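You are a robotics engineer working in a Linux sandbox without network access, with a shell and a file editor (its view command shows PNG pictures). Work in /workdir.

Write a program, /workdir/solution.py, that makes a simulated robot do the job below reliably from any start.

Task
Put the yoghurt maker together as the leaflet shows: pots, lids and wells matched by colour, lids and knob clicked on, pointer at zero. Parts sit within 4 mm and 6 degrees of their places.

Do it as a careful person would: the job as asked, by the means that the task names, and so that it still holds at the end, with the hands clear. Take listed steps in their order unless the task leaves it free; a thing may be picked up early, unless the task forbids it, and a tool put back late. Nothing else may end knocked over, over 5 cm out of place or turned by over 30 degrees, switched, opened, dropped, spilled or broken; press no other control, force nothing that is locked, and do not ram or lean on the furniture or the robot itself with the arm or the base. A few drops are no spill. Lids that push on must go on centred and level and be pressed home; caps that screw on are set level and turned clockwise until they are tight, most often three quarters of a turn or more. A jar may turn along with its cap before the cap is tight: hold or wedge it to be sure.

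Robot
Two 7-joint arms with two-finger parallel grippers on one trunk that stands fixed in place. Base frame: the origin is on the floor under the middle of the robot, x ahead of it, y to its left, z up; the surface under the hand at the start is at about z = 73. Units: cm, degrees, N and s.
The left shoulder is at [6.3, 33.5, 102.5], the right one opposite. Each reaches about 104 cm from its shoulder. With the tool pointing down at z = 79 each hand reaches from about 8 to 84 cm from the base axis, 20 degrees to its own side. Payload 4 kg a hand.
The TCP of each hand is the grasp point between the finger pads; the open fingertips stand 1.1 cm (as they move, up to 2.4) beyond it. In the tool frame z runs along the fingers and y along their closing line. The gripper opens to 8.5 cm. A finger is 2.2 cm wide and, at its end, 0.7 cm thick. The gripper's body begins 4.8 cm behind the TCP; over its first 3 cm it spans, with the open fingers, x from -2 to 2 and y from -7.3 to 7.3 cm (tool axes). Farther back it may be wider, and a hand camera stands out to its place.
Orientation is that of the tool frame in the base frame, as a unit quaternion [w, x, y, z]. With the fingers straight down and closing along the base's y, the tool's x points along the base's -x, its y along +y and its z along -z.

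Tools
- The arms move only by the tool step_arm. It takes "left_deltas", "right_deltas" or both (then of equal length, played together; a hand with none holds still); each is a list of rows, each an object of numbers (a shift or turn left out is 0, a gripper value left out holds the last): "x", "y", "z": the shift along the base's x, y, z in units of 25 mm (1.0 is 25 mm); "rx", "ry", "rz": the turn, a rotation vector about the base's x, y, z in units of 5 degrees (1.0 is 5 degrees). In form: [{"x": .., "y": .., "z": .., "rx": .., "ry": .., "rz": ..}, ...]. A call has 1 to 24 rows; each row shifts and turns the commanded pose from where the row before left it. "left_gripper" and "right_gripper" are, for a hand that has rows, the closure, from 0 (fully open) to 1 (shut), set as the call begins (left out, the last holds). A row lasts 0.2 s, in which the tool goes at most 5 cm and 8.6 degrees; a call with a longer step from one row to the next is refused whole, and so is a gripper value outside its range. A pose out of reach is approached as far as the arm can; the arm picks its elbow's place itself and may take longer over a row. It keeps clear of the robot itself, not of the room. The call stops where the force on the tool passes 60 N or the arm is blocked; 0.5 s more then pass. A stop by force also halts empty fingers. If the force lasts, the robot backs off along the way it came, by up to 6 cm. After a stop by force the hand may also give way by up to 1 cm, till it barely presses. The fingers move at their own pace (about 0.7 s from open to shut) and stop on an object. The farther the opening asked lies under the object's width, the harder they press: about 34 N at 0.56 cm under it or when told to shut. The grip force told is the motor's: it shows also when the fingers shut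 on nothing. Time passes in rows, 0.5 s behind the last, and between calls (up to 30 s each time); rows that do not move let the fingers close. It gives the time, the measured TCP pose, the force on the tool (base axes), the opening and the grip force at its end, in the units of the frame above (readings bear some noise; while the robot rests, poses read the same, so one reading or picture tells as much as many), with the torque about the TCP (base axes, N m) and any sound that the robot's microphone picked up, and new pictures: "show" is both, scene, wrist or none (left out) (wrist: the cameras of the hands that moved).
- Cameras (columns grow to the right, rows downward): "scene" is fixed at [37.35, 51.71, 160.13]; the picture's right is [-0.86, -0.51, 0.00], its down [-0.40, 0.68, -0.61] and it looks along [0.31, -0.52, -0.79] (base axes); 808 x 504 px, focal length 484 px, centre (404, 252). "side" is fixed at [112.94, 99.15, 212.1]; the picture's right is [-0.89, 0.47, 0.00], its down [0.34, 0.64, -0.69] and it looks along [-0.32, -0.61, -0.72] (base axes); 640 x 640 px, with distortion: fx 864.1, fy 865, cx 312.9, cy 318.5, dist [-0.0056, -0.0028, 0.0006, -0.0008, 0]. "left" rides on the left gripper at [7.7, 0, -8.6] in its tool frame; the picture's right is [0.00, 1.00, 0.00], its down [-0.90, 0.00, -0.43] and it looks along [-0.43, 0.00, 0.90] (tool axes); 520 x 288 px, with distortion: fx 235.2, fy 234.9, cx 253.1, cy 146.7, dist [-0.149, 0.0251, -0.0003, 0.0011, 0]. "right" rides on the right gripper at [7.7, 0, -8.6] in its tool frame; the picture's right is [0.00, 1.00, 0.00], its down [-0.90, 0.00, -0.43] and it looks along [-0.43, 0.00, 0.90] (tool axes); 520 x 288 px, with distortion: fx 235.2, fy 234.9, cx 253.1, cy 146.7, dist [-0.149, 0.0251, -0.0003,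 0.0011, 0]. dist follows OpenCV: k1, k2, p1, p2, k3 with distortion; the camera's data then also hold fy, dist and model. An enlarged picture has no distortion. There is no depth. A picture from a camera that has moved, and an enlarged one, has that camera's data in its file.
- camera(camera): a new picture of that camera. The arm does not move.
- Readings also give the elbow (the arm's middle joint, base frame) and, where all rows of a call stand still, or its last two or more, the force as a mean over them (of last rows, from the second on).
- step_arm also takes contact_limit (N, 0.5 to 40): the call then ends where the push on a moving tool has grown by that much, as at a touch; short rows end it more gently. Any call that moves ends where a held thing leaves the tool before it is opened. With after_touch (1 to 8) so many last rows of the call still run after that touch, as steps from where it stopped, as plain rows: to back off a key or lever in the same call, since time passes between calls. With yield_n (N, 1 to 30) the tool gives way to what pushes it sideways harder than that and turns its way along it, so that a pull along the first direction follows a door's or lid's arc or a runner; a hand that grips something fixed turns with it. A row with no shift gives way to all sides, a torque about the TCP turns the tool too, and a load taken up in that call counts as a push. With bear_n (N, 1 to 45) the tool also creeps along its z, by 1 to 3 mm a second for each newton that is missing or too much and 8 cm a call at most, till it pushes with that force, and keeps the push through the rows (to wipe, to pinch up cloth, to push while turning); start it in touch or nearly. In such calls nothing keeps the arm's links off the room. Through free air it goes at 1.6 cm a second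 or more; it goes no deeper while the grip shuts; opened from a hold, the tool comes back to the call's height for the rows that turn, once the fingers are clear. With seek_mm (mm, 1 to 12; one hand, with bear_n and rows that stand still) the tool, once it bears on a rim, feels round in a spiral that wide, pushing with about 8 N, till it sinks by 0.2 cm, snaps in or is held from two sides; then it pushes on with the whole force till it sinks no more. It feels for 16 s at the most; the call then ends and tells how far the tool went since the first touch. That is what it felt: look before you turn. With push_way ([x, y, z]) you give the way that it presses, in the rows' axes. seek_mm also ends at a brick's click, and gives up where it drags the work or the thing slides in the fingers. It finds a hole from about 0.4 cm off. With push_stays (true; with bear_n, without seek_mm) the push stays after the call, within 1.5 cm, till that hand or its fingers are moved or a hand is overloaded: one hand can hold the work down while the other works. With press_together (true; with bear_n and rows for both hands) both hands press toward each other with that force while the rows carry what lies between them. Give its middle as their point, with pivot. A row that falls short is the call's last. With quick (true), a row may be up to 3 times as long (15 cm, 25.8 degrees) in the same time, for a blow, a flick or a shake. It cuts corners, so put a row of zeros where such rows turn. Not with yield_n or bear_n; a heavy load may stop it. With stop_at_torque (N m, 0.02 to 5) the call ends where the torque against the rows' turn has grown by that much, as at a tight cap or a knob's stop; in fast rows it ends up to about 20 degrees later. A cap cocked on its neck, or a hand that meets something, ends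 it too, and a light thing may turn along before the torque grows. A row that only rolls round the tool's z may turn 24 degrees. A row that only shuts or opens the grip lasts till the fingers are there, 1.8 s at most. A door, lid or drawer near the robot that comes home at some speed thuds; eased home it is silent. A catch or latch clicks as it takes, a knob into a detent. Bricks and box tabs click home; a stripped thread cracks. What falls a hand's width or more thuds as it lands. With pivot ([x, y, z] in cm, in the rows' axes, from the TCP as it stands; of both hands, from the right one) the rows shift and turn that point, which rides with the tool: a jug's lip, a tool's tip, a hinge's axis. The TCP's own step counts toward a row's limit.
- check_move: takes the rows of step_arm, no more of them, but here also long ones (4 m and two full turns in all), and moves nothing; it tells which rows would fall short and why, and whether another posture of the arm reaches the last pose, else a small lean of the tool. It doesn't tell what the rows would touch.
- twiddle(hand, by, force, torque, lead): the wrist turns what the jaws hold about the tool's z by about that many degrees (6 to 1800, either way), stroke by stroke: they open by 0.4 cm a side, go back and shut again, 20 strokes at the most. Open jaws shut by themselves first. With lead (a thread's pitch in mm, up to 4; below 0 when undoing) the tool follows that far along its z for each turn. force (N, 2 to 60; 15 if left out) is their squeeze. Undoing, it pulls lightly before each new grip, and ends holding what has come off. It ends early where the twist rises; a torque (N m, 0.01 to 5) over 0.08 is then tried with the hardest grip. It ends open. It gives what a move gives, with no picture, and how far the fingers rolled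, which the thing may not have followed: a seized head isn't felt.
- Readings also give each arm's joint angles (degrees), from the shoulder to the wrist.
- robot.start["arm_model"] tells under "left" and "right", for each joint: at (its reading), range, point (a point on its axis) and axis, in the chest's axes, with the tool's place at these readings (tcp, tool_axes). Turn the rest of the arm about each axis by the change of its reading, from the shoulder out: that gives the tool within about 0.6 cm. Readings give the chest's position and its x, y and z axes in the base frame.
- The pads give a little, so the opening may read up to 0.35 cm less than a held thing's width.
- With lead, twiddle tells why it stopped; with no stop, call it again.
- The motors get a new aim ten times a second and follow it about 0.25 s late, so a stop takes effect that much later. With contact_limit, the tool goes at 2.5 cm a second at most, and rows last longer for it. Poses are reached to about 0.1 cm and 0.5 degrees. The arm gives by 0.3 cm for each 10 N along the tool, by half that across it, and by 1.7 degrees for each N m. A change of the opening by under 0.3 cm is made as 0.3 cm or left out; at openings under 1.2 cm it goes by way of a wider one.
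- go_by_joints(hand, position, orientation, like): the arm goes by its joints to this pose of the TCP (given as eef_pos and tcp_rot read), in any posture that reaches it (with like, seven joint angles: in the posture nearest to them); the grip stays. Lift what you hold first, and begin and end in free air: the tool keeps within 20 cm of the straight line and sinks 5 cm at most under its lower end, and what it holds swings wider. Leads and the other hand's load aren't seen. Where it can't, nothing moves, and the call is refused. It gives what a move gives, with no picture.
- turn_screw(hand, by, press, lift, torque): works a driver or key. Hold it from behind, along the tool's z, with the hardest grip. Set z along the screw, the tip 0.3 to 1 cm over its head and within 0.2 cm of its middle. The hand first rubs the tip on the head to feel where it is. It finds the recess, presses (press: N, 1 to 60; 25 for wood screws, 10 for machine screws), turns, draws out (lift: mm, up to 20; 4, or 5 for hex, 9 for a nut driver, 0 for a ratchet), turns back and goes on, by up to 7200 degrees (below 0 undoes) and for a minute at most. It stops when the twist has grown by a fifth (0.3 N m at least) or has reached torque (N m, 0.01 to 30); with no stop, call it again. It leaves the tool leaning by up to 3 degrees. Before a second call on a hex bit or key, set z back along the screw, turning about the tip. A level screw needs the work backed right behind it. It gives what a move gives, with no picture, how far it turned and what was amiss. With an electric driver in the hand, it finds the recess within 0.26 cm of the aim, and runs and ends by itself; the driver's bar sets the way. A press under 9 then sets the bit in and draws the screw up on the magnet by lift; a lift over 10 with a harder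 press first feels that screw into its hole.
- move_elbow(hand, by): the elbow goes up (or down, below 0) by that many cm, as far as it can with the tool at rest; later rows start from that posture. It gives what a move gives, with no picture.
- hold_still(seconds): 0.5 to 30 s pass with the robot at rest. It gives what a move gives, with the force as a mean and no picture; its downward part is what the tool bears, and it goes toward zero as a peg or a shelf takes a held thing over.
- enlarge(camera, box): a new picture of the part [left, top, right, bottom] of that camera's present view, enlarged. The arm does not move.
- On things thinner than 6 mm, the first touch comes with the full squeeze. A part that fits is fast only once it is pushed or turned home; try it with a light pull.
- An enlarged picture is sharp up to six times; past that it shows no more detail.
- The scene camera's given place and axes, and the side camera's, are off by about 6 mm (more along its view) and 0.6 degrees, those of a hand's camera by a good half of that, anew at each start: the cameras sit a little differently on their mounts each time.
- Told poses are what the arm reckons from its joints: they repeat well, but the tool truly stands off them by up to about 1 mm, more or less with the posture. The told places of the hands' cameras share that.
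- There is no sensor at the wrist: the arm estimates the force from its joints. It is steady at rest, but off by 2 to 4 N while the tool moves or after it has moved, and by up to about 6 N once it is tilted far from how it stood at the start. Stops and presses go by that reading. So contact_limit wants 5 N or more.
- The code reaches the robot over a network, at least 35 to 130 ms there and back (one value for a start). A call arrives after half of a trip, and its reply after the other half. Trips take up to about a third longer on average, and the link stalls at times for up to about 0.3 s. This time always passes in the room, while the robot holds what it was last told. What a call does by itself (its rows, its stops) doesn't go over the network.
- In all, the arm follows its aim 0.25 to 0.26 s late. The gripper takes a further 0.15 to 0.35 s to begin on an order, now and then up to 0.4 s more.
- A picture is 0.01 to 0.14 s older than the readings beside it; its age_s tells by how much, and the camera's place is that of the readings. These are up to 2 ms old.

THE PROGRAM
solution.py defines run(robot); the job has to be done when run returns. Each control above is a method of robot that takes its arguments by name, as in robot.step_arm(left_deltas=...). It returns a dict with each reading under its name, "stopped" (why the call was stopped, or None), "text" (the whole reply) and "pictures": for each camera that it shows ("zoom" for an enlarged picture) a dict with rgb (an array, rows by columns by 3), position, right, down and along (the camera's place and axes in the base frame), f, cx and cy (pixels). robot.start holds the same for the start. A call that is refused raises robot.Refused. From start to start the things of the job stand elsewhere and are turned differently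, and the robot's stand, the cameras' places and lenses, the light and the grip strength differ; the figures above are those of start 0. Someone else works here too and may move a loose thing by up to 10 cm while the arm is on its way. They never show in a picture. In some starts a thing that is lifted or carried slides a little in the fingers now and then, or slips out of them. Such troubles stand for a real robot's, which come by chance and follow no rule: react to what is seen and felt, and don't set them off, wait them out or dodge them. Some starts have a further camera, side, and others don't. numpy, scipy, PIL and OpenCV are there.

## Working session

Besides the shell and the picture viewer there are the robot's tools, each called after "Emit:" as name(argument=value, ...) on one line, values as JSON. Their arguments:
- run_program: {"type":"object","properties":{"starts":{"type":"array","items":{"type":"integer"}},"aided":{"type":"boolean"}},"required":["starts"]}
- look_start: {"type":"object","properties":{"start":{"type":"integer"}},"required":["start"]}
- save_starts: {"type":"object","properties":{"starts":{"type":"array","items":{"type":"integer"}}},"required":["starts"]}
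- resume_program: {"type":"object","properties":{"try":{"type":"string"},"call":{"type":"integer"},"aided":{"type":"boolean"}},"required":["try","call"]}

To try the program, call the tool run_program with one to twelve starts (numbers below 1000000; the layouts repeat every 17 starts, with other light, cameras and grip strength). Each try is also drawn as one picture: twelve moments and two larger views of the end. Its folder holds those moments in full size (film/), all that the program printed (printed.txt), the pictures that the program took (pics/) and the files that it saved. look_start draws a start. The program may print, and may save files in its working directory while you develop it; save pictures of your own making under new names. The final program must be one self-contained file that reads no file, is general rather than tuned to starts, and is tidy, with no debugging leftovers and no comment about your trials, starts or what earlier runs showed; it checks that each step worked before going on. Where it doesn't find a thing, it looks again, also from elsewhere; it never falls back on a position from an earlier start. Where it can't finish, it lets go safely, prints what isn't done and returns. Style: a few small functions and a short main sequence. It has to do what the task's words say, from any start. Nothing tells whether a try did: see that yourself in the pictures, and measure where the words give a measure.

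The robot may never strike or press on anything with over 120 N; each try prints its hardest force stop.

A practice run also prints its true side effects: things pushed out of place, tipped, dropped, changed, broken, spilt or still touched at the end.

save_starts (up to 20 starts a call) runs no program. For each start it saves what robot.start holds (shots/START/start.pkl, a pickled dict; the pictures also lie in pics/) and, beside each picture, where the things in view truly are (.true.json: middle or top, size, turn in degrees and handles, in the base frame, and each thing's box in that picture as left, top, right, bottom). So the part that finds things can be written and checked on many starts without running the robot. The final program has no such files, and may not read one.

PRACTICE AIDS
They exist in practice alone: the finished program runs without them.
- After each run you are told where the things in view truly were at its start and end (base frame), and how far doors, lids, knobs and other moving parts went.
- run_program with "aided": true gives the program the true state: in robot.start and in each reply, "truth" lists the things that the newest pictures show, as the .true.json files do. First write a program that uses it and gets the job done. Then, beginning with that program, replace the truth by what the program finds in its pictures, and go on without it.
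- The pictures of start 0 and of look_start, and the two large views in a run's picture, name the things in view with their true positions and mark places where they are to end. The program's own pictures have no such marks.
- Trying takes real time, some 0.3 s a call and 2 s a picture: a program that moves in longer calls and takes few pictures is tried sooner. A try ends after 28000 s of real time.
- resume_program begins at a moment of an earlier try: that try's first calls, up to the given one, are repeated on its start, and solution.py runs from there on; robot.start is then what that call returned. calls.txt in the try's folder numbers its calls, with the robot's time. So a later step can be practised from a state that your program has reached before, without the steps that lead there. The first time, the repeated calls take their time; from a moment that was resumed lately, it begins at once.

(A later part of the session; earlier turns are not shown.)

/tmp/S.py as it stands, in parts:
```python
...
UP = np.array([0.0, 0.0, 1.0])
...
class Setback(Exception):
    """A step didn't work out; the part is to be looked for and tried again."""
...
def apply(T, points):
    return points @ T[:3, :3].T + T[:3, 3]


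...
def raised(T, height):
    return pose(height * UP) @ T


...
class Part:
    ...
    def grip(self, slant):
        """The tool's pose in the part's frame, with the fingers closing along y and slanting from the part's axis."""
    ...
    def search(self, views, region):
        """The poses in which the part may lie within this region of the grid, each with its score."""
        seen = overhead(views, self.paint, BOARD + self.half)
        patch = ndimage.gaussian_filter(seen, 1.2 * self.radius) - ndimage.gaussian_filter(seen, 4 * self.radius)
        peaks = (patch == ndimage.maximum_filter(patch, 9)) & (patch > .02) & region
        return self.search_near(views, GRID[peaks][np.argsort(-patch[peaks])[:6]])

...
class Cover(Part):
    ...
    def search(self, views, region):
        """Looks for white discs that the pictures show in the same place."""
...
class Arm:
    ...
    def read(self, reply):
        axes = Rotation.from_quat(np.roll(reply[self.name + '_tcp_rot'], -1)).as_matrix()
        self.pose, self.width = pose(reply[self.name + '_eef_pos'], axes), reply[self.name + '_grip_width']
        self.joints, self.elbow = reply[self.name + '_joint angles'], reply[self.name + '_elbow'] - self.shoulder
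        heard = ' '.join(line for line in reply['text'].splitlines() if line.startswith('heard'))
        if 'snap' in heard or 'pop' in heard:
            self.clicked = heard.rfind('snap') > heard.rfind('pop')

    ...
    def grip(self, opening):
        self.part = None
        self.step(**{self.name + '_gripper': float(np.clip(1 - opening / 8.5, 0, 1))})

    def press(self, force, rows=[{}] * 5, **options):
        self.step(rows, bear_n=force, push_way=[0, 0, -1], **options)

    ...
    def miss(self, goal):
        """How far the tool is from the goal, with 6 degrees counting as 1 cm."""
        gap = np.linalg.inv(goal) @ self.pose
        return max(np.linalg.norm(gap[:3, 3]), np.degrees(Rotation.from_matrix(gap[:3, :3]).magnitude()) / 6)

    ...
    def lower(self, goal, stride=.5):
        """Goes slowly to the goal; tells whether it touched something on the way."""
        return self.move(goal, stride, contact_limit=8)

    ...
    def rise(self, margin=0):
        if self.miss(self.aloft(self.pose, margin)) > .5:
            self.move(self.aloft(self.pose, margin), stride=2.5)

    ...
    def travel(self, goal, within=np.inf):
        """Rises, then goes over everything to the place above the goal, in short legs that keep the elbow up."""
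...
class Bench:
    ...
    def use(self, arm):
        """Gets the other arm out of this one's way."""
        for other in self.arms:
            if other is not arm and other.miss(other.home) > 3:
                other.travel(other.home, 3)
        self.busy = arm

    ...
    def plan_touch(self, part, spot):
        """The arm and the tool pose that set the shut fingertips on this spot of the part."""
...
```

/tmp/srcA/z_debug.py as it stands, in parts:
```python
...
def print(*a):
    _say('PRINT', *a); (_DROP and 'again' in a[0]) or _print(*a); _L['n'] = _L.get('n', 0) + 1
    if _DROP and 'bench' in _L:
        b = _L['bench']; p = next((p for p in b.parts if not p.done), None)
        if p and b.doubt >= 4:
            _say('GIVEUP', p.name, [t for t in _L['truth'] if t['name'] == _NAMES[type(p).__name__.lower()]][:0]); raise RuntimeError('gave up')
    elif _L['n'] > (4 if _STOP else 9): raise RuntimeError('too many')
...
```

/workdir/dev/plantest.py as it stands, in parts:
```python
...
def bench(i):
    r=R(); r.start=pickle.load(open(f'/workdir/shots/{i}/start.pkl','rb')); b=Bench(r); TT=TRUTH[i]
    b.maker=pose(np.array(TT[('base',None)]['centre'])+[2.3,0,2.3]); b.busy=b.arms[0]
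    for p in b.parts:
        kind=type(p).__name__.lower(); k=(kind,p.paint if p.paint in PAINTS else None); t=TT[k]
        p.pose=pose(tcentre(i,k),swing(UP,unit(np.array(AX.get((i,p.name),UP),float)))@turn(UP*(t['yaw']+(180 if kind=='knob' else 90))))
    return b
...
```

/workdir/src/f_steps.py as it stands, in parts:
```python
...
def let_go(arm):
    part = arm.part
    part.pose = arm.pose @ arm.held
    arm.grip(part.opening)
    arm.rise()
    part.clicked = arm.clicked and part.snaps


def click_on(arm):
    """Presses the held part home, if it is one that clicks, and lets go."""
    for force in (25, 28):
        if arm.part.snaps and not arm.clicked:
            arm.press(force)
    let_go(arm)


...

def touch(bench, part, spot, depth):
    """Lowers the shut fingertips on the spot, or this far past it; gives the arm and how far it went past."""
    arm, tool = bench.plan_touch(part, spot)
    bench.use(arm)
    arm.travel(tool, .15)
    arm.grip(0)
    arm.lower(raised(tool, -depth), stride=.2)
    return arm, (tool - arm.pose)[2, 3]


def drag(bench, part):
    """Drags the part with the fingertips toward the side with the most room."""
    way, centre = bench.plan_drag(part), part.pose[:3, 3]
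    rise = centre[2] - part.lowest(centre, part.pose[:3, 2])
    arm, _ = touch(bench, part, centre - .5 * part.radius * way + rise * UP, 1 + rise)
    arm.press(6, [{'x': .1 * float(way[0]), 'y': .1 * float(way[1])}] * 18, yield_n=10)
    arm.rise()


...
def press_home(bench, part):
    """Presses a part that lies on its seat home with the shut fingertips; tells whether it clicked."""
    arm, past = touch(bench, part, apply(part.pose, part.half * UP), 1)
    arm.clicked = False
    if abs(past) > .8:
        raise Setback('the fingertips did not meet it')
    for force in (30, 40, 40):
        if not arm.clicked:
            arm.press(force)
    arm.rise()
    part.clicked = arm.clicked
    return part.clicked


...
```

```bash
cd /workdir; cat src/e_plan.py; cat dev/lidz.py dev/lg.py dev/fk.py; ls runs | tail -5; ls runs/041* | head -30
```

```text
# ---------------------------------------------------------------- planning

def hand_points(shut, opened):
    """Points on the hand's surface, with the fingers at both of these widths."""
    boxes, points = [*hand_boxes(shut)[:2], *hand_boxes(opened)], []
    for box, spacing in zip(boxes, [.8] * 4 + [1.2] * 2 + [2.2] * 9):
        inside = lattice(*[np.linspace(a, b, 2 + int(abs(b - a) / spacing)) for a, b in box.T])
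        points.append(inside[np.isclose(inside[:, None], box).any((1, 2))])
    return np.vstack(points)


def square_up(T, closing):
    """The part's pose spun about its axis till its y runs along this closing line."""
    return T @ spin(bearing(closing @ T[:3, :3]) - 90)


def cheapest(plans, trouble):
    """The plan with the least cost, which comes first in each."""
    if not np.isfinite(min(map(score, plans), default=np.inf)):
        raise Setback(trouble)
    return min(plans, key=score)[1:]


class Bench:
    """What is known of the table; doubt grows with each setback and varies the plans."""

    def __init__(self, robot):
        self.arms, self.parts = [Arm(robot, 'right'), Arm(robot, 'left')], leaflet_order()
        self.maker, self.busy, self.doubt, self.random = None, None, 0, np.random.default_rng(0)

    def use(self, arm):
        """Gets the other arm out of this one's way."""
        for other in self.arms:
            if other is not arm and other.miss(other.home) > 3:
                other.travel(other.home, 3)
        self.busy = arm

    def gaps(self, points, but):
        """How far the points are from the table, the wall, the leaflet, the maker and each part but one."""
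        around = local(self.maker, points)
        x, y, z = np.moveaxis(around, -1, 0)
        leaflet = np.maximum(.9 * (LEAFLET[0] + .5 * (z + TRAY - TABLE) - x), LEAFLET[1] - y)
        low, high = points.reshape(-1, 3).min(0) - 18, points.reshape(-1, 3).max(0) + 18
        others = [part for part in self.parts if part is not but and part.pose is not None
                  and np.all((low < part.pose[:3, 3]) & (part.pose[:3, 3] < high))]
        return np.array([points[..., 2] - TABLE, y - WALL, np.maximum(leaflet, .5 + leaflet / 8),
                         *[box_distance(around, block) for block in BLOCKS],
                         *[part.distance(points) for part in others]])

    def room(self, points, but):
        """How far the points are from whatever stands on the table, and from its near edge."""
        gaps = np.delete(self.gaps(points, but), [0, 3], 0)
        return np.minimum(gaps.min(0), local(self.maker, points)[..., 0] - EDGE)

    def cost(self, arm, tools, part, gripping=True):
        """A cost for each tool pose, from the arm's strain and the hand's clearance; infinite where it can't be."""
        cost = arm.strain(tools, self.maker) + 1.5 * (arm is not self.busy)
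        cost += self.random.uniform(0, self.doubt, len(tools))
        within = np.isfinite(cost)
        if within.any():
            points = hand_points(2 * part.radius * gripping, part.opening * gripping)
            points = points @ tools[within, :3, :3].transpose(0, 2, 1) + tools[within, None, :3, 3]
            gaps = self.gaps(points, part).min(2)
            cost[within] += np.where(gaps.min(0) > .1, 8 * np.exp(-gaps / .35).sum(0), np.inf)
        return cost

    def seats(self, part):
        """The poses in which the part is rightly seated."""
        return self.maker @ part.seat @ spins(part.symmetry)

    def misfit(self, part):
        """Whether the part was seen on its seat, and by how many degrees it is turned from its place."""
        gaps = np.linalg.inv(self.seats(part)) @ part.pose
        (x, y, z), twist = gaps[0, :3, 3], min(bearing(gaps[:, :3, 0]), key=abs) * (part.symmetry > 15)
        if part.clicked:
            return np.linalg.norm([x, y, z]) < 1.5, twist
        level = angle(gaps[0, :3, 2], UP) < (22 if part.snaps else 6)  # a press levels a cocked lid
        return np.hypot(x, y) < part.leeway and abs(z) < .65 and level, twist

    def free_spots(self, part, size):
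        """Some flat spots with this much room around them, and their costs."""
        spots = lattice(np.arange(-16, 24, 2.0), np.arange(WALL + 10, -WALL - 8, 2.0), [BOARD - TRAY])
        on_board = box_distance(spots, BLOCKS[0] + [(4, 4, 0), (-4, -4, 0)]) == 0
        flat = on_board | (box_distance(spots, BLOCKS[0]) > size)
        spots = apply(self.maker, spots - (BOARD - TABLE) * ~on_board[:, None] * UP)[flat]
        room = self.room(spots + 2 * UP, part) - size
        costs = 4 / (1 + np.abs(room)) + .04 * np.linalg.norm(spots - self.maker[:3, 3], axis=1)
        spread = []
        for cost, spot in sorted(zip(costs[room > .5], spots[room > .5]), key=score):
            if all(np.linalg.norm(spot - other) > 5 for _, other in spread):
                spread.append((cost, spot))
        return spread[:30]

    def rests(self, part):
        """Poses in which the part can be set down, upright or lying handy for the next grip, and their costs."""
        spots = list(itertools.product(self.free_spots(part, 15.5 if isinstance(part, Cover) else 4), spins(30)))
        poses = np.array([pose(spot) @ yaw for (_, spot), yaw in spots]).reshape(-1, 4, 4)
        costs, upright = np.array([cost for (cost, _), _ in spots]), raised(poses, part.foot)
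        if isinstance(part, Cover):
            return upright, costs
        lying = raised(poses, part.radius) @ pose(axes=turn([0, 90, 0]))
        handy = np.min([self.cost(arm, lying @ part.grip(slant) @ roll, part) + 22 * (slant == -90)
                        for arm, slant, roll in itertools.product(self.arms, (-45, -90), spins(180))], 0)
        lying_costs = costs + 22 + np.minimum(handy, 40)
        return np.vstack([upright, lying, lying @ spin(180)]), np.r_[costs, lying_costs, lying_costs]

    def plan_grip(self, part, goal):
        """The arm and the tool pose to pick the part with, and whether that grip can take it to the goal too."""
        level = square_up(part.pose, np.cross(UP, part.pose[:3, 2]) + [0, 1e-6, 0])
        turns, picks, plans = np.linalg.inv(part.pose) @ level @ spins(15), [], []
        for arm, slant, short in itertools.product(self.arms, range(-150, 151, 10), (0, 1) if part.hollow else (0,)):
            grips = turns @ part.grip(slant) @ pose(-short * UP)
            tools = part.pose @ grips
            cant, costs = np.abs(tools[:, 2, 1]), np.full(len(tools), np.inf)  # cant: the closing line's slope
            fair = (cant < (.55 if abs(part.pose[2, 2]) < .2 else .06)) & (tools[:, 2, 2] < -.55)
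            costs[fair] = self.cost(arm, tools[fair], part) + 30 * cant[fair] + 12 * short
            if np.isfinite(costs).any():
                picks.append((costs.min(), arm, slant, tools[costs.argmin()]))
            if np.isfinite(costs).any() and abs(slant) <= 50:
                seating = self.cost(arm, goal @ grips, part) + (slant / 15) ** 2
                costs += np.tile(seating.reshape(-1, part.symmetry // 15).min(0), 360 // part.symmetry)
                plans.append((costs.min(), arm, tools[costs.argmin()], True))
        detour = 20 if angle(part.pose[:3, 2], UP) < 10 else 6
        rests, rest_costs = self.rests(part)
        for cost, arm, slant, tool in sorted(picks, key=score):
            if len(rests) and cost + detour + 5 < min(map(score, plans), default=np.inf):
                resting = self.cost(arm, rests @ part.grip(slant), part) + rest_costs
                plans.append((cost + detour + resting.min(), arm, tool, False))
        return cheapest(plans, 'the fingers find no room around it')

    def plan_place(self, arm, poses, costs=0):
        """The tool pose that puts the held part into the one of these poses that suits the arm best."""
        tools = poses @ np.linalg.inv(arm.held)
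        costs = costs + self.cost(arm, tools, arm.part)
        return cheapest(list(zip(costs, tools)), 'the hand finds no room to put it')[0]

    def plan_touch(self, part, spot):
        """The arm and the tool pose that set the shut fingertips on this spot of the part."""
        plans = []
        for arm, slant in itertools.product(self.arms, (0, -15, 15, -30, 30)):
            axes = turn([0, slant, 0]) @ FLIP[:3, :3]
            tools = pose(spot) @ spins(30) @ pose(-axes @ [np.sign(slant), 0, finger_reach(0)], axes)
            costs = self.cost(arm, tools, part, gripping=False) + abs(slant) / 3
            plans.append((costs.min(), arm, tools[costs.argmin()]))
        return cheapest(plans, 'the fingertips do not get at it')

    def plan_drag(self, part):
        """The level direction in which the part can slide to the most room."""
        centre, ways = part.pose[:3, 3], heading(np.arange(0, 360, 15))
        foot = centre * [1, 1, 0] + (part.lowest(centre, part.pose[:3, 2]) + .7) * UP
        paths = foot + ways[:, None] * np.arange(1, 7)[:, None]
        room = np.minimum(self.room(paths, part), 5) - .1 * np.linalg.norm(paths - self.maker[:3, 3], axis=2)
        costs = self.random.uniform(0, self.doubt, len(ways)) - room.sum(1)
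        costs[self.gaps(paths, part).min((0, 2)) <= 0] = np.inf
        return cheapest(list(zip(costs, ways)), 'it is hemmed in')[0]

    def plan_looks(self, part):
        """An arm and two tool poses that see the part from different sides."""
        centre, distance, plans = part.pose[:3, 3], 24 if isinstance(part, Cover) else 16, []
        for arm in self.arms:
            out = bearing(centre - arm.shoulder)
            leans = lattice(np.arange(-20, 56, 7.5), np.arange(-30, 31, 7.5), [0]) @ turn(out * UP).T
            tools = np.array([arm.aloft(pose(centre - distance * R[:, 2], R)) for R in (frame(v, out) for v in leans)])
            costs = .5 * self.cost(arm, tools, part) + .5 * (arm is not self.busy)
            rays = unit((tools @ np.linalg.inv(arm.first_pose) @ arm.first_view.pose)[:, :3, 3] - centre)
            one, two = rays[:, None], rays[None]
            pairs = costs[:, None] + costs + ((angle(one, two) - 50) / 6) ** 2 + (angle(one + two, UP) / 10) ** 2
            pairs -= 10 * np.abs((one - two) @ (part.pose[:3, 2] * [1, 1, 0]))
            plans.append((pairs.min(), arm, tools[list(np.unravel_index(pairs.argmin(), pairs.shape))]))
        return cheapest(plans, 'it is out of reach')


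import pickle,glob,os,re,sys,collections
for d in sorted(glob.glob('/workdir/runs/0*')):
    if not os.path.exists(d+'/views.pkl') or not os.path.exists(d+'/log.txt'): continue
    try: L=pickle.load(open(d+'/views.pkl','rb'))
    except Exception: continue
    last={}
    for v in L:
        for t in v.get('truth') or []:
            if t['name']=='pot lid' and 83<t['centre'][2]<84.2: last[round(t['centre'][0]/3.9),round(t['centre'][1]/4)]=t['centre']
    log=open(d+'/log.txt').read().splitlines()
    odd=[l[:110] for l in log if 'snap' in l and 'bear_n' not in l]
    z=[c for c in last.values() if c[2]!=83.5]
    if odd or z: print(os.path.basename(d),z,*odd,sep='\n   ')
import sys,re,glob
# lg.py RUN [pattern]: compact view of the logs of one run_program call
import numpy as np
for d in sorted(glob.glob(f'/workdir/runs/{sys.argv[1]}*')):
    try: L=open(d+'/log.txt').read().splitlines()
    except Exception: print(d,'no log'); continue
    print('==',d.split('/')[-1],L[-1][:60])
    for l in L:
        show=False
        if len(sys.argv)>2: show=re.search(sys.argv[2],l)
        else:
            if re.search('RAISED|ASIDE|set_aside|press_home|blocked|Error|File|pop|thud|fell|left the',l): show=True
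            if 'survey' in l and 'None' in l: show=True; l=l[:14]+' survey missing '+str(re.findall(r'([a-z ]+) None',l))
            m=re.search(r'best (\d\.\d+)',l)
            if m and re.search('inspect|pick',l) and float(m.group(1))<.42: show=True
            if re.search(r'\] (inspect|pick|check_grip)',l):
                for e in re.findall(r'err (\[.*?\]) tilt ([\d.]+)/(\d+)',l):
                    if np.abs(eval(e[0])).max()>.3 or abs(float(e[1])-float(e[2]))>5: show=True
                for e in re.findall(r'yawerr (-?[\d.]+)',l):
                    if abs(float(e))>2.5: show=True
        if show: print(re.sub(r' cpu [\d.]+','',l)[:250])
    print('   seeks',sum('seek_mm' in l for l in L),'snaps',sum('snap' in l for l in L))
import pickle,re,glob,sys,numpy as np
from scipy.spatial.transform import Rotation as Ro
S0=pickle.load(open('/workdir/shots/0/start.pkl','rb')); TR=pickle.load(open('/workdir/dev/truth.pkl','rb'))
def fk(hand,q):
    m=S0['arm_model'][hand]; P=np.array([*m['point'],m['tcp']],float); A=np.array(m['axis'],float)
    for i in range(7):
        R=Ro.from_rotvec(A[i]*(q[i]-m['at'][i]),degrees=True); P[i+1:]=R.apply(P[i+1:]-P[i])+P[i]
        if i<6: A[i+1:]=R.apply(A[i+1:])
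    return P+S0['chest position']
def moves(d):
    for l in open(d+'/moves.txt'):
        m=re.match(r"(\d+) (\d+) (.*) (left|right) (\[.*\]) J (\[.*\]) n",l)
        if m: yield int(m[1]),m[3],m[4],np.array(eval(m[5])),np.array(eval(m[6]))
def digest(d,show=True):
    wall=TR[int(d.split('start')[1])%17][('base',None)]['centre'][1]-64; rows=[]
    for c,tag,h,p,q in moves(d):
        P=fk(h,q); s,e,w=P[1],P[3],P[5]; n=np.cross([0,0,1],w-s); lat=(e-s)@n/np.linalg.norm(n)
        rows.append((c,tag,h,e[1]-wall,w[1]-wall,lat,*q))
    f=lambda k,sg:(lambda r:f"{r[k]:.0f}@{r[0]}")(max(rows,key=lambda r:sg*r[k] if sg else abs(r[k])))
    print(d.split('/')[-1],'elbow-wall',f(3,-1),'wrist-wall',f(4,-1),'lat',f(5,0),'J2min',f(7,-1),'J5',f(10,0),'J6',f(11,-1),f(11,1),'J7',f(12,0))
    return rows
if __name__=='__main__':
    for d in sorted(glob.glob(f'/workdir/runs/{sys.argv[1]}*')): digest(d)
041_start24
041_start26
041_start28
041_start29
041_start31
runs/041_start18:
calls.txt
film
film.png
log.txt
moves.txt
pics
printed.txt
solution.py
views.pkl

runs/041_start19:
calls.txt
film
film.png
log.txt
moves.txt
pics
printed.txt
solution.py
views.pkl

runs/041_start20:
calls.txt
film
film.png
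log.txt
moves.txt
pics
printed.txt
```

```bash
cd /workdir; grep -n -B12 -A14 'press_home' runs/041_start29/log.txt | head -70 | cut -c1-190; echo; grep -h -B6 'press_home' runs/040*/log.txt | cut -c1-170 | head -70
```

```text
74-[524   796] inspect red lid at [46.9, 16.5, 75.2] err [-0.04, 0.04, 0.0] tilt 0.0/0 seat  best 0.68 cpu 0.4
75-[524   796] plan red lid left direct lean [-0.0, -10.0] yaw -91 cpu 0.5
76-[534   813] pick red lid at [46.9, 16.5, 75.2] err [-0.04, 0.04, 0.0] tilt 0.0/0 w 5.67 shift [-0.0, 0.05] best 0.88 cpu 0.1
77-[539   822]       left {'contact_limit': 8} [67.4, 3.59, 85.67] w 5.67 F [-0.0, 2.0, 2.0] [] the force on the tool changed by as much
78-[540   823]       left {'bear_n': 25} [67.54, 3.43, 84.96] w 5.67 F [-4.0, 2.0, 17.0] [] 
79-[541   825]       left {'bear_n': 28} [67.67, 3.31, 83.66] w 5.64 F [-2.0, 0.0, 19.0] [] 
80-[543   828] seat red lid [0.3, -0.33, -1.57] clicked False best 0.00 cpu 0.0
81-[551   836] inspect red lid at [67.3, 3.7, 83.5] err [-0.09, 0.07, -0.23] tilt 0.0/0 seat [-0.15, 0.09, -0.03] best 0.61 cpu 0.5
82-[556   846]       left {'contact_limit': 8} [67.37, 3.7, 86.73] w 0.0 F [1.0, 2.0, 2.0] ['heard: snap'] the force on the tool changed by as much
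83-[557   848]       left {'bear_n': 30} [67.39, 3.69, 86.68] w 0.0 F [-7.0, 7.0, 28.0] [] 
84-[558   849]       left {'bear_n': 40} [67.41, 3.7, 86.67] w 0.0 F [-10.0, 8.0, 40.0] [] 
85-[559   851]       left {'bear_n': 40} [67.45, 3.67, 86.67] w 0.0 F [-10.0, 8.0, 40.0] [] 
86:[560   852] press_home red lid [-0.15, 0.09, -0.03] clicked False best 0.00 cpu 0.1
87-[560   852] plan red lid left direct lean [7.0, -7.0] yaw -45 cpu 0.5
88-[569   865] pick red lid at [67.3, 3.7, 83.5] err [-0.19, 0.07, -0.23] tilt 0.0/0 w 5.67 shift [0.07, -0.06] best 0.70 cpu 0.1
89-[573   870]       left {'contact_limit': 8} [67.35, 3.66, 85.21] w 5.67 F [-0.0, 2.0, -3.0] [] the force on the tool changed by as much
90-[574   872]       left {'bear_n': 25} [67.4, 3.58, 84.92] w 5.67 F [-8.0, 5.0, 17.0] [] 
91-[575   874]       left {'bear_n': 28} [67.48, 3.37, 84.04] w 5.67 F [-6.0, 2.0, 18.0] [] 
92-[577   877] seat red lid [0.09, -0.3, -1.16] clicked False best 0.00 cpu 0.0
93-[586   886] inspect red lid at [67.4, 3.5, 83.5] err [-0.02, 0.01, -0.17] tilt 0.0/0 seat [-0.08, -0.07, 0.03] best 0.58 cpu 0.4
94-[591   897]       left {'contact_limit': 8} [67.45, 3.51, 86.75] w 0.0 F [0.0, 2.0, 0.0] [] the force on the tool changed by as much
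95-[592   898]       left {'bear_n': 30} [67.49, 3.5, 86.71] w 0.0 F [-9.0, 7.0, 28.0] [] 
96-[593   900]       left {'bear_n': 40} [67.45, 3.52, 86.68] w 0.0 F [-12.0, 8.0, 40.0] [] 
97-[594   902]       left {'bear_n': 40} [67.46, 3.52, 86.68] w 0.0 F [-12.0, 8.0, 40.0] [] 
98:[595   902] press_home red lid [-0.08, -0.07, 0.03] clicked False best 0.00 cpu 0.1
99-[595   902] plan red lid left direct lean [7.0, -7.0] yaw -46 cpu 0.7
100-[603   914] pick red lid at [67.4, 3.5, 83.5] err [-0.12, 0.01, -0.17] tilt 0.0/0 w 5.67 shift [0.02, 0.04] best 0.71 cpu 0.1
101-[607   919]       left {'contact_limit': 8} [67.42, 3.6, 85.31] w 5.67 F [-0.0, 1.0, -2.0] [] the force on the tool changed by as much
102-[608   921]       left {'bear_n': 25} [67.47, 3.53, 85.1] w 5.67 F [-8.0, 4.0, 17.0] [] 
103-[609   922]       left {'bear_n': 28} [67.62, 3.36, 84.38] w 5.64 F [-7.0, 4.0, 20.0] [] 
104-[611   925] seat red lid [0.27, -0.31, -0.88] clicked False best 0.00 cpu 0.0
105-[619   934] inspect red lid at [67.4, 3.5, 83.5] err [-0.06, 0.03, -0.18] tilt 0.0/0 seat [-0.01, -0.05, 0.02] best 0.57 cpu 0.4
106-[623   942]       left {'contact_limit': 8} [67.44, 3.51, 86.73] w 0.0 F [0.0, 1.0, 2.0] [] the force on the tool changed by as much
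107-[624   944]       left {'bear_n': 30} [67.45, 3.51, 86.68] w 0.0 F [-9.0, 6.0, 29.0] [] 
108-[625   946]       left {'bear_n': 40} [67.47, 3.49, 86.68] w 0.0 F [-13.0, 8.0, 40.0] [] 
109-[626   947]       left {'bear_n': 40} [67.48, 3.49, 86.68] w 0.0 F [-13.0, 8.0, 40.0] [] 
110:[627   948] press_home red lid [-0.01, -0.05, 0.02] clicked False best 0.00 cpu 0.1
111-[627   948] plan red lid left direct lean [7.0, -7.0] yaw -46 cpu 0.7
112-[635   959] pick red lid at [67.4, 3.5, 83.5] err [-0.06, 0.03, -0.18] tilt 0.0/0 w 5.67 shift [-0.0, 0.05] best 0.67 cpu 0.1
113-[639   965]       left {'contact_limit': 8} [67.41, 3.61, 85.27] w 5.67 F [1.0, 1.0, -3.0] [] the force on the tool changed by as much
114-[640   966]       left {'bear_n': 25} [67.48, 3.53, 84.98] w 5.67 F [-5.0, 4.0, 17.0] [] 
115-[641   968]       left {'bear_n': 28} [67.58, 3.38, 84.46] w 5.64 F [-5.0, 3.0, 20.0] [] 
116-[643   971] seat red lid [0.22, -0.28, -0.78] clicked False best 0.00 cpu 0.0
117-[651   978] inspect red lid at [67.5, 3.5, 83.6] err [-0.04, -0.0, -0.14] tilt 0.0/0 seat [0.0, -0.08, 0.06] best 0.58 cpu 0.4
118-[655   987]       left {'contact_limit': 8} [67.44, 3.5, 86.75] w 0.0 F [0.0, 1.0, 1.0] [] the force on the tool changed by as much
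119-[656   988]       left {'bear_n': 30} [67.44, 3.49, 86.7] w 0.0 F [-10.0, 6.0, 28.0] [] 
120-[657   990]       left {'bear_n': 40} [67.45, 3.48, 86.7] w 0.0 F [-13.0, 8.0, 40.0] [] 
121-[658   991]       left {'bear_n': 40} [67.47, 3.48, 86.7] w 0.0 F [-13.0, 8.0, 40.0] [] 
122:[659   992] press_home red lid [0.0, -0.08, 0.06] clicked False best 0.00 cpu 0.1
123-[659   992] plan red lid left direct lean [7.0, -7.0] yaw -45 cpu 0.7
124-[666  1002] pick red lid at [67.5, 3.5, 83.6] err [-0.04, -0.0, -0.14] tilt 0.0/0 w 5.67 shift [0.0, 0.04] best 0.70 cpu 0.1
125-[671  1008]       left {'contact_limit': 8} [67.41, 3.59, 85.33] w 5.67 F [-0.0, 0.0, -2.0] [] the force on the tool changed by as much
126-[672  1010]       left {'bear_n': 25} [67.51, 3.51, 85.06] w 5.67 F [-7.0, 4.0, 18.0] [] 
127-[673  1011]       left {'bear_n': 28} [67.56, 3.41, 84.8] w 5.67 F [-8.0, 4.0, 22.0] [] 
128-[675  1014] seat red lid [0.19, -0.24, -0.45] clicked False best 0.00 cpu 0.0
129-[683  1024] inspect red lid at [67.5, 3.5, 83.6] err [-0.02, 0.04, -0.15] tilt 0.0/0 seat [0.03, -0.04, 0.05] best 0.58 cpu 0.4
130-[688  1033]       left {'contact_limit': 8} [67.51, 3.56, 86.74] w 0.0 F [-0.0, 2.0, 2.0] [] the force on the tool changed by as much
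131-[689  1035]       left {'bear_n': 30} [67.54, 3.53, 86.69] w 0.0 F [-10.0, 6.0, 29.0] [] 
132-[690  1036]       left {'bear_n': 40} [67.53, 3.51, 86.69] w 0.0 F [-15.0, 9.0, 40.0] [] 
133-[691  1038]       left {'bear_n': 40} [67.53, 3.51, 86.69] w 0.0 F [-15.0, 9.0, 40.0] [] 
134:[692  1039] press_home red lid [0.03, -0.04, 0.05] clicked False best 0.00 cpu 0.1
135-[692  1039] plan red lid left direct lean [7.0, -7.0] yaw -45 cpu 0.6
136-[699  1050] pick red lid at [67.5, 3.5, 83.6] err [-0.12, 0.04, -0.15] tilt 0.0/0 w 5.67 shift [-0.01, -0.0] best 0.70 cpu 0.1
137-[703  1055]       left {'contact_limit': 8} [67.43, 3.6, 85.23] w 5.67 F [0.0, 0.0, -1.0] [] the force on the tool changed by as much
138-[704  1057]       left {'bear_n': 25} [67.45, 3.59, 85.21] w 5.67 F [-8.0, 4.0, 21.0] [] 
139-[705  1058]       left {'bear_n': 28} [67.49, 3.52, 85.02] w 5.67 F [-7.0, 4.0, 23.0] [] 
140-[707  1062] seat red lid [0.12, -0.13, -0.17] clicked False best 0.00 cpu 0.0
141-[715  1070] inspect red lid at [67.5, 3.5, 83.5] err [-0.11, -0.01, -0.15] tilt 0.0/0 seat [0.03, -0.09, 0.05] best 0.58 cpu 0.4
142-[720  1079]       left {'contact_limit': 8} [67.45, 3.58, 86.74] w 0.0 F [-0.0, 1.0, 1.0] [] the force on the tool changed by as much
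143-[721  1081]       left {'bear_n': 30} [67.48, 3.54, 86.7] w 0.0 F [-10.0, 6.0, 28.0] [] 
```

```bash
cd /workdir; cat > dev/clk.py <<'E'
import glob,re,collections,sys
C=collections.Counter()
for d in sorted(glob.glob('/workdir/runs/0*')):
    if int(d.split('/')[-1][:3])<int(sys.argv[1]): continue
    try: L=open(d+'/log.txt').read().splitlines()
    except Exception: continue
    buf=[]
    for l in L:
        if re.search(r"\]\s+(left|right) \{",l): buf.append(l); continue
        m=re.search(r'\] (seat|press_home|dial) (\w+ lid|knob)',l)
        if m:
            how=[re.search(r'\{(.*?)\}',b)[1] for b in buf if 'snap' in b]
            C[m[1],m[2].split()[-1],tuple(how)]+=1
        buf=[]
for k in sorted(C): print(k,C[k])
E
python dev/clk.py 30; grep -h -B4 'press_home' runs/03[3-9]*/log.txt | cut -c1-150 | head -40
```

```text
('dial', 'knob', ()) 1
('press_home', 'lid', ()) 14
('press_home', 'lid', ('',)) 1
('press_home', 'lid', ("'bear_n': 30",)) 27
('press_home', 'lid', ("'contact_limit': 8",)) 1
('seat', 'knob', ()) 15
('seat', 'knob', ("'bear_n': 25",)) 49
('seat', 'knob', ("'contact_limit': 8",)) 1
('seat', 'lid', ()) 80
('seat', 'lid', ('',)) 1
('seat', 'lid', ("'bear_n': 25",)) 208
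('seat', 'lid', ("'bear_n': 28",)) 72
('seat', 'lid', ("'contact_limit': 8",)) 1
[801  1170] seat blue lid [0.22, -0.17, -0.6] clicked False best 0.00 cpu 0.0
[810  1179] inspect blue lid at [59.4, 13.4, 83.6] err [-0.16, -0.1, -0.12] tilt 0.0/0 seat [-0.04, 0.01, 0.08] best 0.54 cpu 0.4
[816  1189]       left {'contact_limit': 8} [59.44, 13.35, 86.73] w 0.0 F [-3.0, -0.0, 1.0] [] the force on the tool changed by as much
[817  1190]       left {'bear_n': 30} [59.47, 13.33, 86.56] w 0.0 F [-11.0, 2.0, 29.0] ['heard: snap'] 
[818  1191] press_home blue lid [-0.04, 0.01, 0.08] clicked True best 0.00 cpu 0.1
--
[488   715] seat red lid [0.16, -0.01, -1.33] clicked False best 0.00 cpu 0.1
[497   726] inspect red lid at [57.4, 18.3, 83.5] err [-0.06, -0.13, -0.2] tilt 0.0/0 seat [0.08, -0.1, 0.0] best 0.56 cpu 0.6
[503   737]       left {'contact_limit': 8} [57.46, 18.31, 86.84] w 0.0 F [1.0, -1.0, -0.0] [] the force on the tool changed by as much
[504   738]       left {'bear_n': 30} [57.49, 18.33, 86.69] w 0.0 F [-8.0, 2.0, 29.0] ['heard: snap'] 
[505   739] press_home red lid [0.08, -0.1, 0.0] clicked True best 0.00 cpu 0.1
--
[808  1164] seat blue lid [0.27, -0.14, -1.24] clicked False best 0.00 cpu 0.0
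[816  1172] inspect blue lid at [49.6, 18.4, 83.5] err [-0.01, -0.12, -0.24] tilt 0.0/0 seat [0.03, 0.0, -0.04] best 0.56 cpu 0.5
[820  1180]       left {'contact_limit': 8} [49.61, 18.32, 86.83] w 0.0 F [-0.0, 0.0, 1.0] [] the force on the tool changed by as much
[821  1182]       left {'bear_n': 30} [49.61, 18.28, 86.65] w 0.0 F [-8.0, 4.0, 30.0] ['heard: snap'] 
[822  1183] press_home blue lid [0.03, 0.0, -0.04] clicked True best 0.00 cpu 0.1
--
[336   506] seat yellow lid [0.19, 0.28, -1.01] clicked False best 0.00 cpu 0.0
[344   515] inspect yellow lid at [57.5, 5.7, 83.6] err [0.01, 0.1, -0.11] tilt 0.0/0 seat [0.09, 0.13, 0.09] best 0.58 cpu 0.5
[348   523]       right {'contact_limit': 8} [57.49, 5.75, 86.75] w 0.0 F [-0.0, 0.0, 2.0] [] the force on the tool changed by as much
[349   525]       right {'bear_n': 30} [57.5, 5.72, 86.57] w 0.0 F [-8.0, -6.0, 29.0] ['heard: snap'] 
[350   526] press_home yellow lid [0.09, 0.13, 0.09] clicked True best 0.00 cpu 0.1
--
[750  1101] seat orange lid [0.21, -0.15, -0.35] clicked False best 0.00 cpu 0.0
[759  1111] inspect orange lid at [49.7, 5.6, 83.5] err [0.08, -0.02, -0.19] tilt 0.0/0 seat [0.06, 0.02, 0.01] best 0.64 cpu 0.4
[763  1120]       left {'contact_limit': 8} [49.66, 5.67, 86.78] w 0.0 F [2.0, 1.0, 1.0] [] the force on the tool changed by as much
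[764  1121]       left {'bear_n': 30} [49.68, 5.59, 86.62] w 0.0 F [-6.0, 6.0, 30.0] ['heard: snap'] 
[765  1122] press_home orange lid [0.06, 0.02, 0.01] clicked True best 0.00 cpu 0.1
--
[440   664] seat red lid [0.14, -0.15, -1.35] clicked False best 0.00 cpu 0.1
[450   674] inspect red lid at [57.4, 13.5, 83.5] err [0.05, 0.03, -0.19] tilt 0.0/0 seat [0.06, 0.03, 0.01] best 0.56 cpu 0.4
[455   684]       left {'contact_limit': 8} [57.46, 13.51, 86.74] w 0.0 F [1.0, -0.0, 2.0] [] the force on the tool changed by as much
[456   685]       left {'bear_n': 30} [57.49, 13.52, 86.6] w 0.0 F [-7.0, 3.0, 29.0] ['heard: snap'] 
[457   686] press_home red lid [0.06, 0.03, 0.01] clicked True best 0.00 cpu 0.1
--
[501   732] seat purple lid [0.29, 0.25, -1.73] clicked False best 0.00 cpu 0.1
[510   741] inspect purple lid at [54.7, -2.6, 83.6] err [-0.01, -0.06, -0.14] tilt 0.0/0 seat [0.05, 0.03, 0.06] best 0.51 cpu 0.6
[514   750]       right {'contact_limit': 8} [54.66, -2.47, 86.75] w 0.0 F [-1.0, 1.0, 0.0] [] the force on the tool changed by as much
[515   751]       right {'bear_n': 30} [54.65, -2.49, 86.6] w 0.0 F [-9.0, -5.0, 29.0] ['heard: snap'] 
```

```bash
cd /workdir; for f in runs/03[4-9]*/log.txt runs/04*/log.txt; do grep -B4 -A2 '\] seat knob' $f | grep -q snap || { echo $f; grep -B4 -A3 '\] seat knob' $f | cut -c1-170; }; done | head -60
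```

```text
runs/034_start96/log.txt
runs/034_start97/log.txt
runs/039_start251/log.txt
runs/040_start251/log.txt
runs/041_start22/log.txt
runs/041_start29/log.txt
```

```bash
cd /workdir; for f in runs/03[0-3]*/log.txt; do grep -q '\] seat knob' $f && { grep -B3 '\] seat knob' $f | grep -q snap || echo $f; }; done | head; grep -h -B3 '\] seat knob' runs/03[4-9]*/log.txt | grep -v -e snap -e '^--' | grep -e 'RAISED' -e 'clicked False' | cut -c1-150 | head; grep -h -B3 '\] seat knob' runs/039*/log.txt | cut -c1-150 | head -24
```

```text
runs/033_start6/log.txt
[500   724]       left {'bear_n': 10} [51.78, -12.09, 80.9] w 2.96 F [-3.0, 3.0, 10.0] [] 
[501   728]       left {'bear_n': 10, 'seek_mm': 6} [51.67, -12.01, 80.2] w 2.96 F [1.0, 1.0, 2.0] ['the left tool went since the first touch: [-0.09,
[502   729]       left {'bear_n': 25} [51.64, -12.01, 80.07] w 2.96 F [-5.0, 8.0, 24.0] ['heard: snap'] 
[504   732] seat knob [-0.09, 0.06, -0.1] clicked True best 0.00 cpu 0.0
--
[538   778]       left {'bear_n': 10} [41.88, -2.2, 80.83] w 3.01 F [-2.0, 4.0, 9.0] [] 
[539   783]       left {'bear_n': 10, 'seek_mm': 6} [41.66, -2.13, 80.03] w 3.01 F [0.0, 2.0, 3.0] ['the left tool went since the first touch: [-0.23,
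[540   785]       left {'bear_n': 25} [41.67, -2.1, 79.68] w 3.01 F [-4.0, 7.0, 23.0] ['heard: snap'] 
[542   788] seat knob [-0.17, -0.0, -0.34] clicked True best 0.00 cpu 0.1
--
[623   882]       right {'bear_n': 10} [41.96, -17.05, 80.75] w 2.95 F [-0.0, -1.0, 9.0] [] 
[624   885]       right {'bear_n': 10, 'seek_mm': 6} [41.81, -17.05, 80.05] w 2.95 F [-1.0, -0.0, 4.0] ['the right tool went since the first touch: [-
[625   887]       right {'bear_n': 25} [41.8, -17.03, 79.78] w 2.95 F [-6.0, -2.0, 26.0] ['heard: snap'] 
[627   890] seat knob [-0.17, 0.09, -0.21] clicked True best 0.00 cpu 0.0
--
[497   702]       left {'bear_n': 10} [42.09, -2.1, 80.81] w 2.96 F [-2.0, 2.0, 10.0] [] 
[498   709]       left {'bear_n': 10, 'seek_mm': 6} [42.04, -1.98, 80.09] w 2.96 F [-1.0, 0.0, 2.0] ['the left tool went since the first touch: [-0.04
[499   711]       left {'bear_n': 25} [42.02, -2.0, 79.97] w 2.96 F [-6.0, 6.0, 25.0] ['heard: snap'] 
[501   714] seat knob [-0.08, 0.06, -0.11] clicked True best 0.00 cpu 0.0
--
[522   761]       left {'bear_n': 10} [51.96, 2.96, 80.53] w 2.99 F [-2.0, 4.0, 10.0] [] 
[523   764]       left {'bear_n': 10, 'seek_mm': 6} [51.88, 3.02, 79.89] w 2.99 F [1.0, 0.0, 1.0] ['the left tool went since the first touch: [-0.09, 
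[524   765]       left {'bear_n': 25} [51.95, 3.0, 79.58] w 2.99 F [-6.0, 4.0, 22.0] ['heard: snap'] 
[526   768] seat knob [0.0, 0.01, -0.3] clicked True best 0.00 cpu 0.0
```

```bash
cd /workdir; cp -r src dev/src_v7; python - <<'E'
import re
p='src/f_steps.py'; s=open(p).read()
s=s.replace('''    for force in (25, 28):
        if arm.part.snaps and not arm.clicked:
            arm.press(force)
    let_go(arm)
''','''    if arm.part.snaps and not arm.clicked:
        arm.press(25)
    let_go(arm)
''')
s=s.replace('''def touch(bench, part, spot, depth):
    """Lowers the shut fingertips on the spot, or this far past it; gives the arm and how far it went past."""
    arm, tool = bench.plan_touch(part, spot)
    bench.use(arm)
    arm.travel(tool, .15)
    arm.grip(0)
    arm.lower(raised(tool, -depth), stride=.2)
    return arm, (tool - arm.pose)[2, 3]
''','''def poise(bench, part, spot):
    """Brings shut fingertips over this spot of the part; gives the arm and the tool pose that touches the spot."""
    arm, tool = bench.plan_touch(part, spot)
    bench.use(arm)
    arm.travel(tool, .15)
    arm.grip(0)
    return arm, tool
''')
s=s.replace('''    arm, _ = touch(bench, part, centre - .5 * part.radius * way + rise * UP, 1 + rise)
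''','''    arm, tool = poise(bench, part, centre - .5 * part.radius * way + rise * UP)
    arm.lower(raised(tool, -1 - rise), stride=.2)
''')
s=s.replace('''    arm, past = touch(bench, part, apply(part.pose, part.half * UP), 1)
    arm.clicked = False
    if abs(past) > .8:
        raise Setback('the fingertips did not meet it')
    for force in (30, 40, 40):
        if not arm.clicked:
            arm.press(force)
    arm.rise()
''','''    arm, tool = poise(bench, part, apply(part.pose, part.half * UP))
    arm.clicked = False
    arm.lower(raised(tool, .6), stride=.3)
    for force in (30, 40, 40):
        if not arm.clicked and arm.miss(tool) < 1:
            arm.press(force)
    arm.rise()
''')
open(p,'w').write(s)
E
diff dev/src_v7/f_steps.py src/f_steps.py | wc -l; awk 'length>120' src/[a-y]*; dev/build.sh; export OMP_NUM_THREADS=1; timeout 500 python dev/mock.py 2 3 2>&1 | tail -8 | cut -c1-200
```

```text
36
1246 solution.py
== 2
green pot: it is not where it was; looking again
The yoghurt maker is put together.
{'dial': 2, 'press_home': 3, 'set_aside': 0}
```

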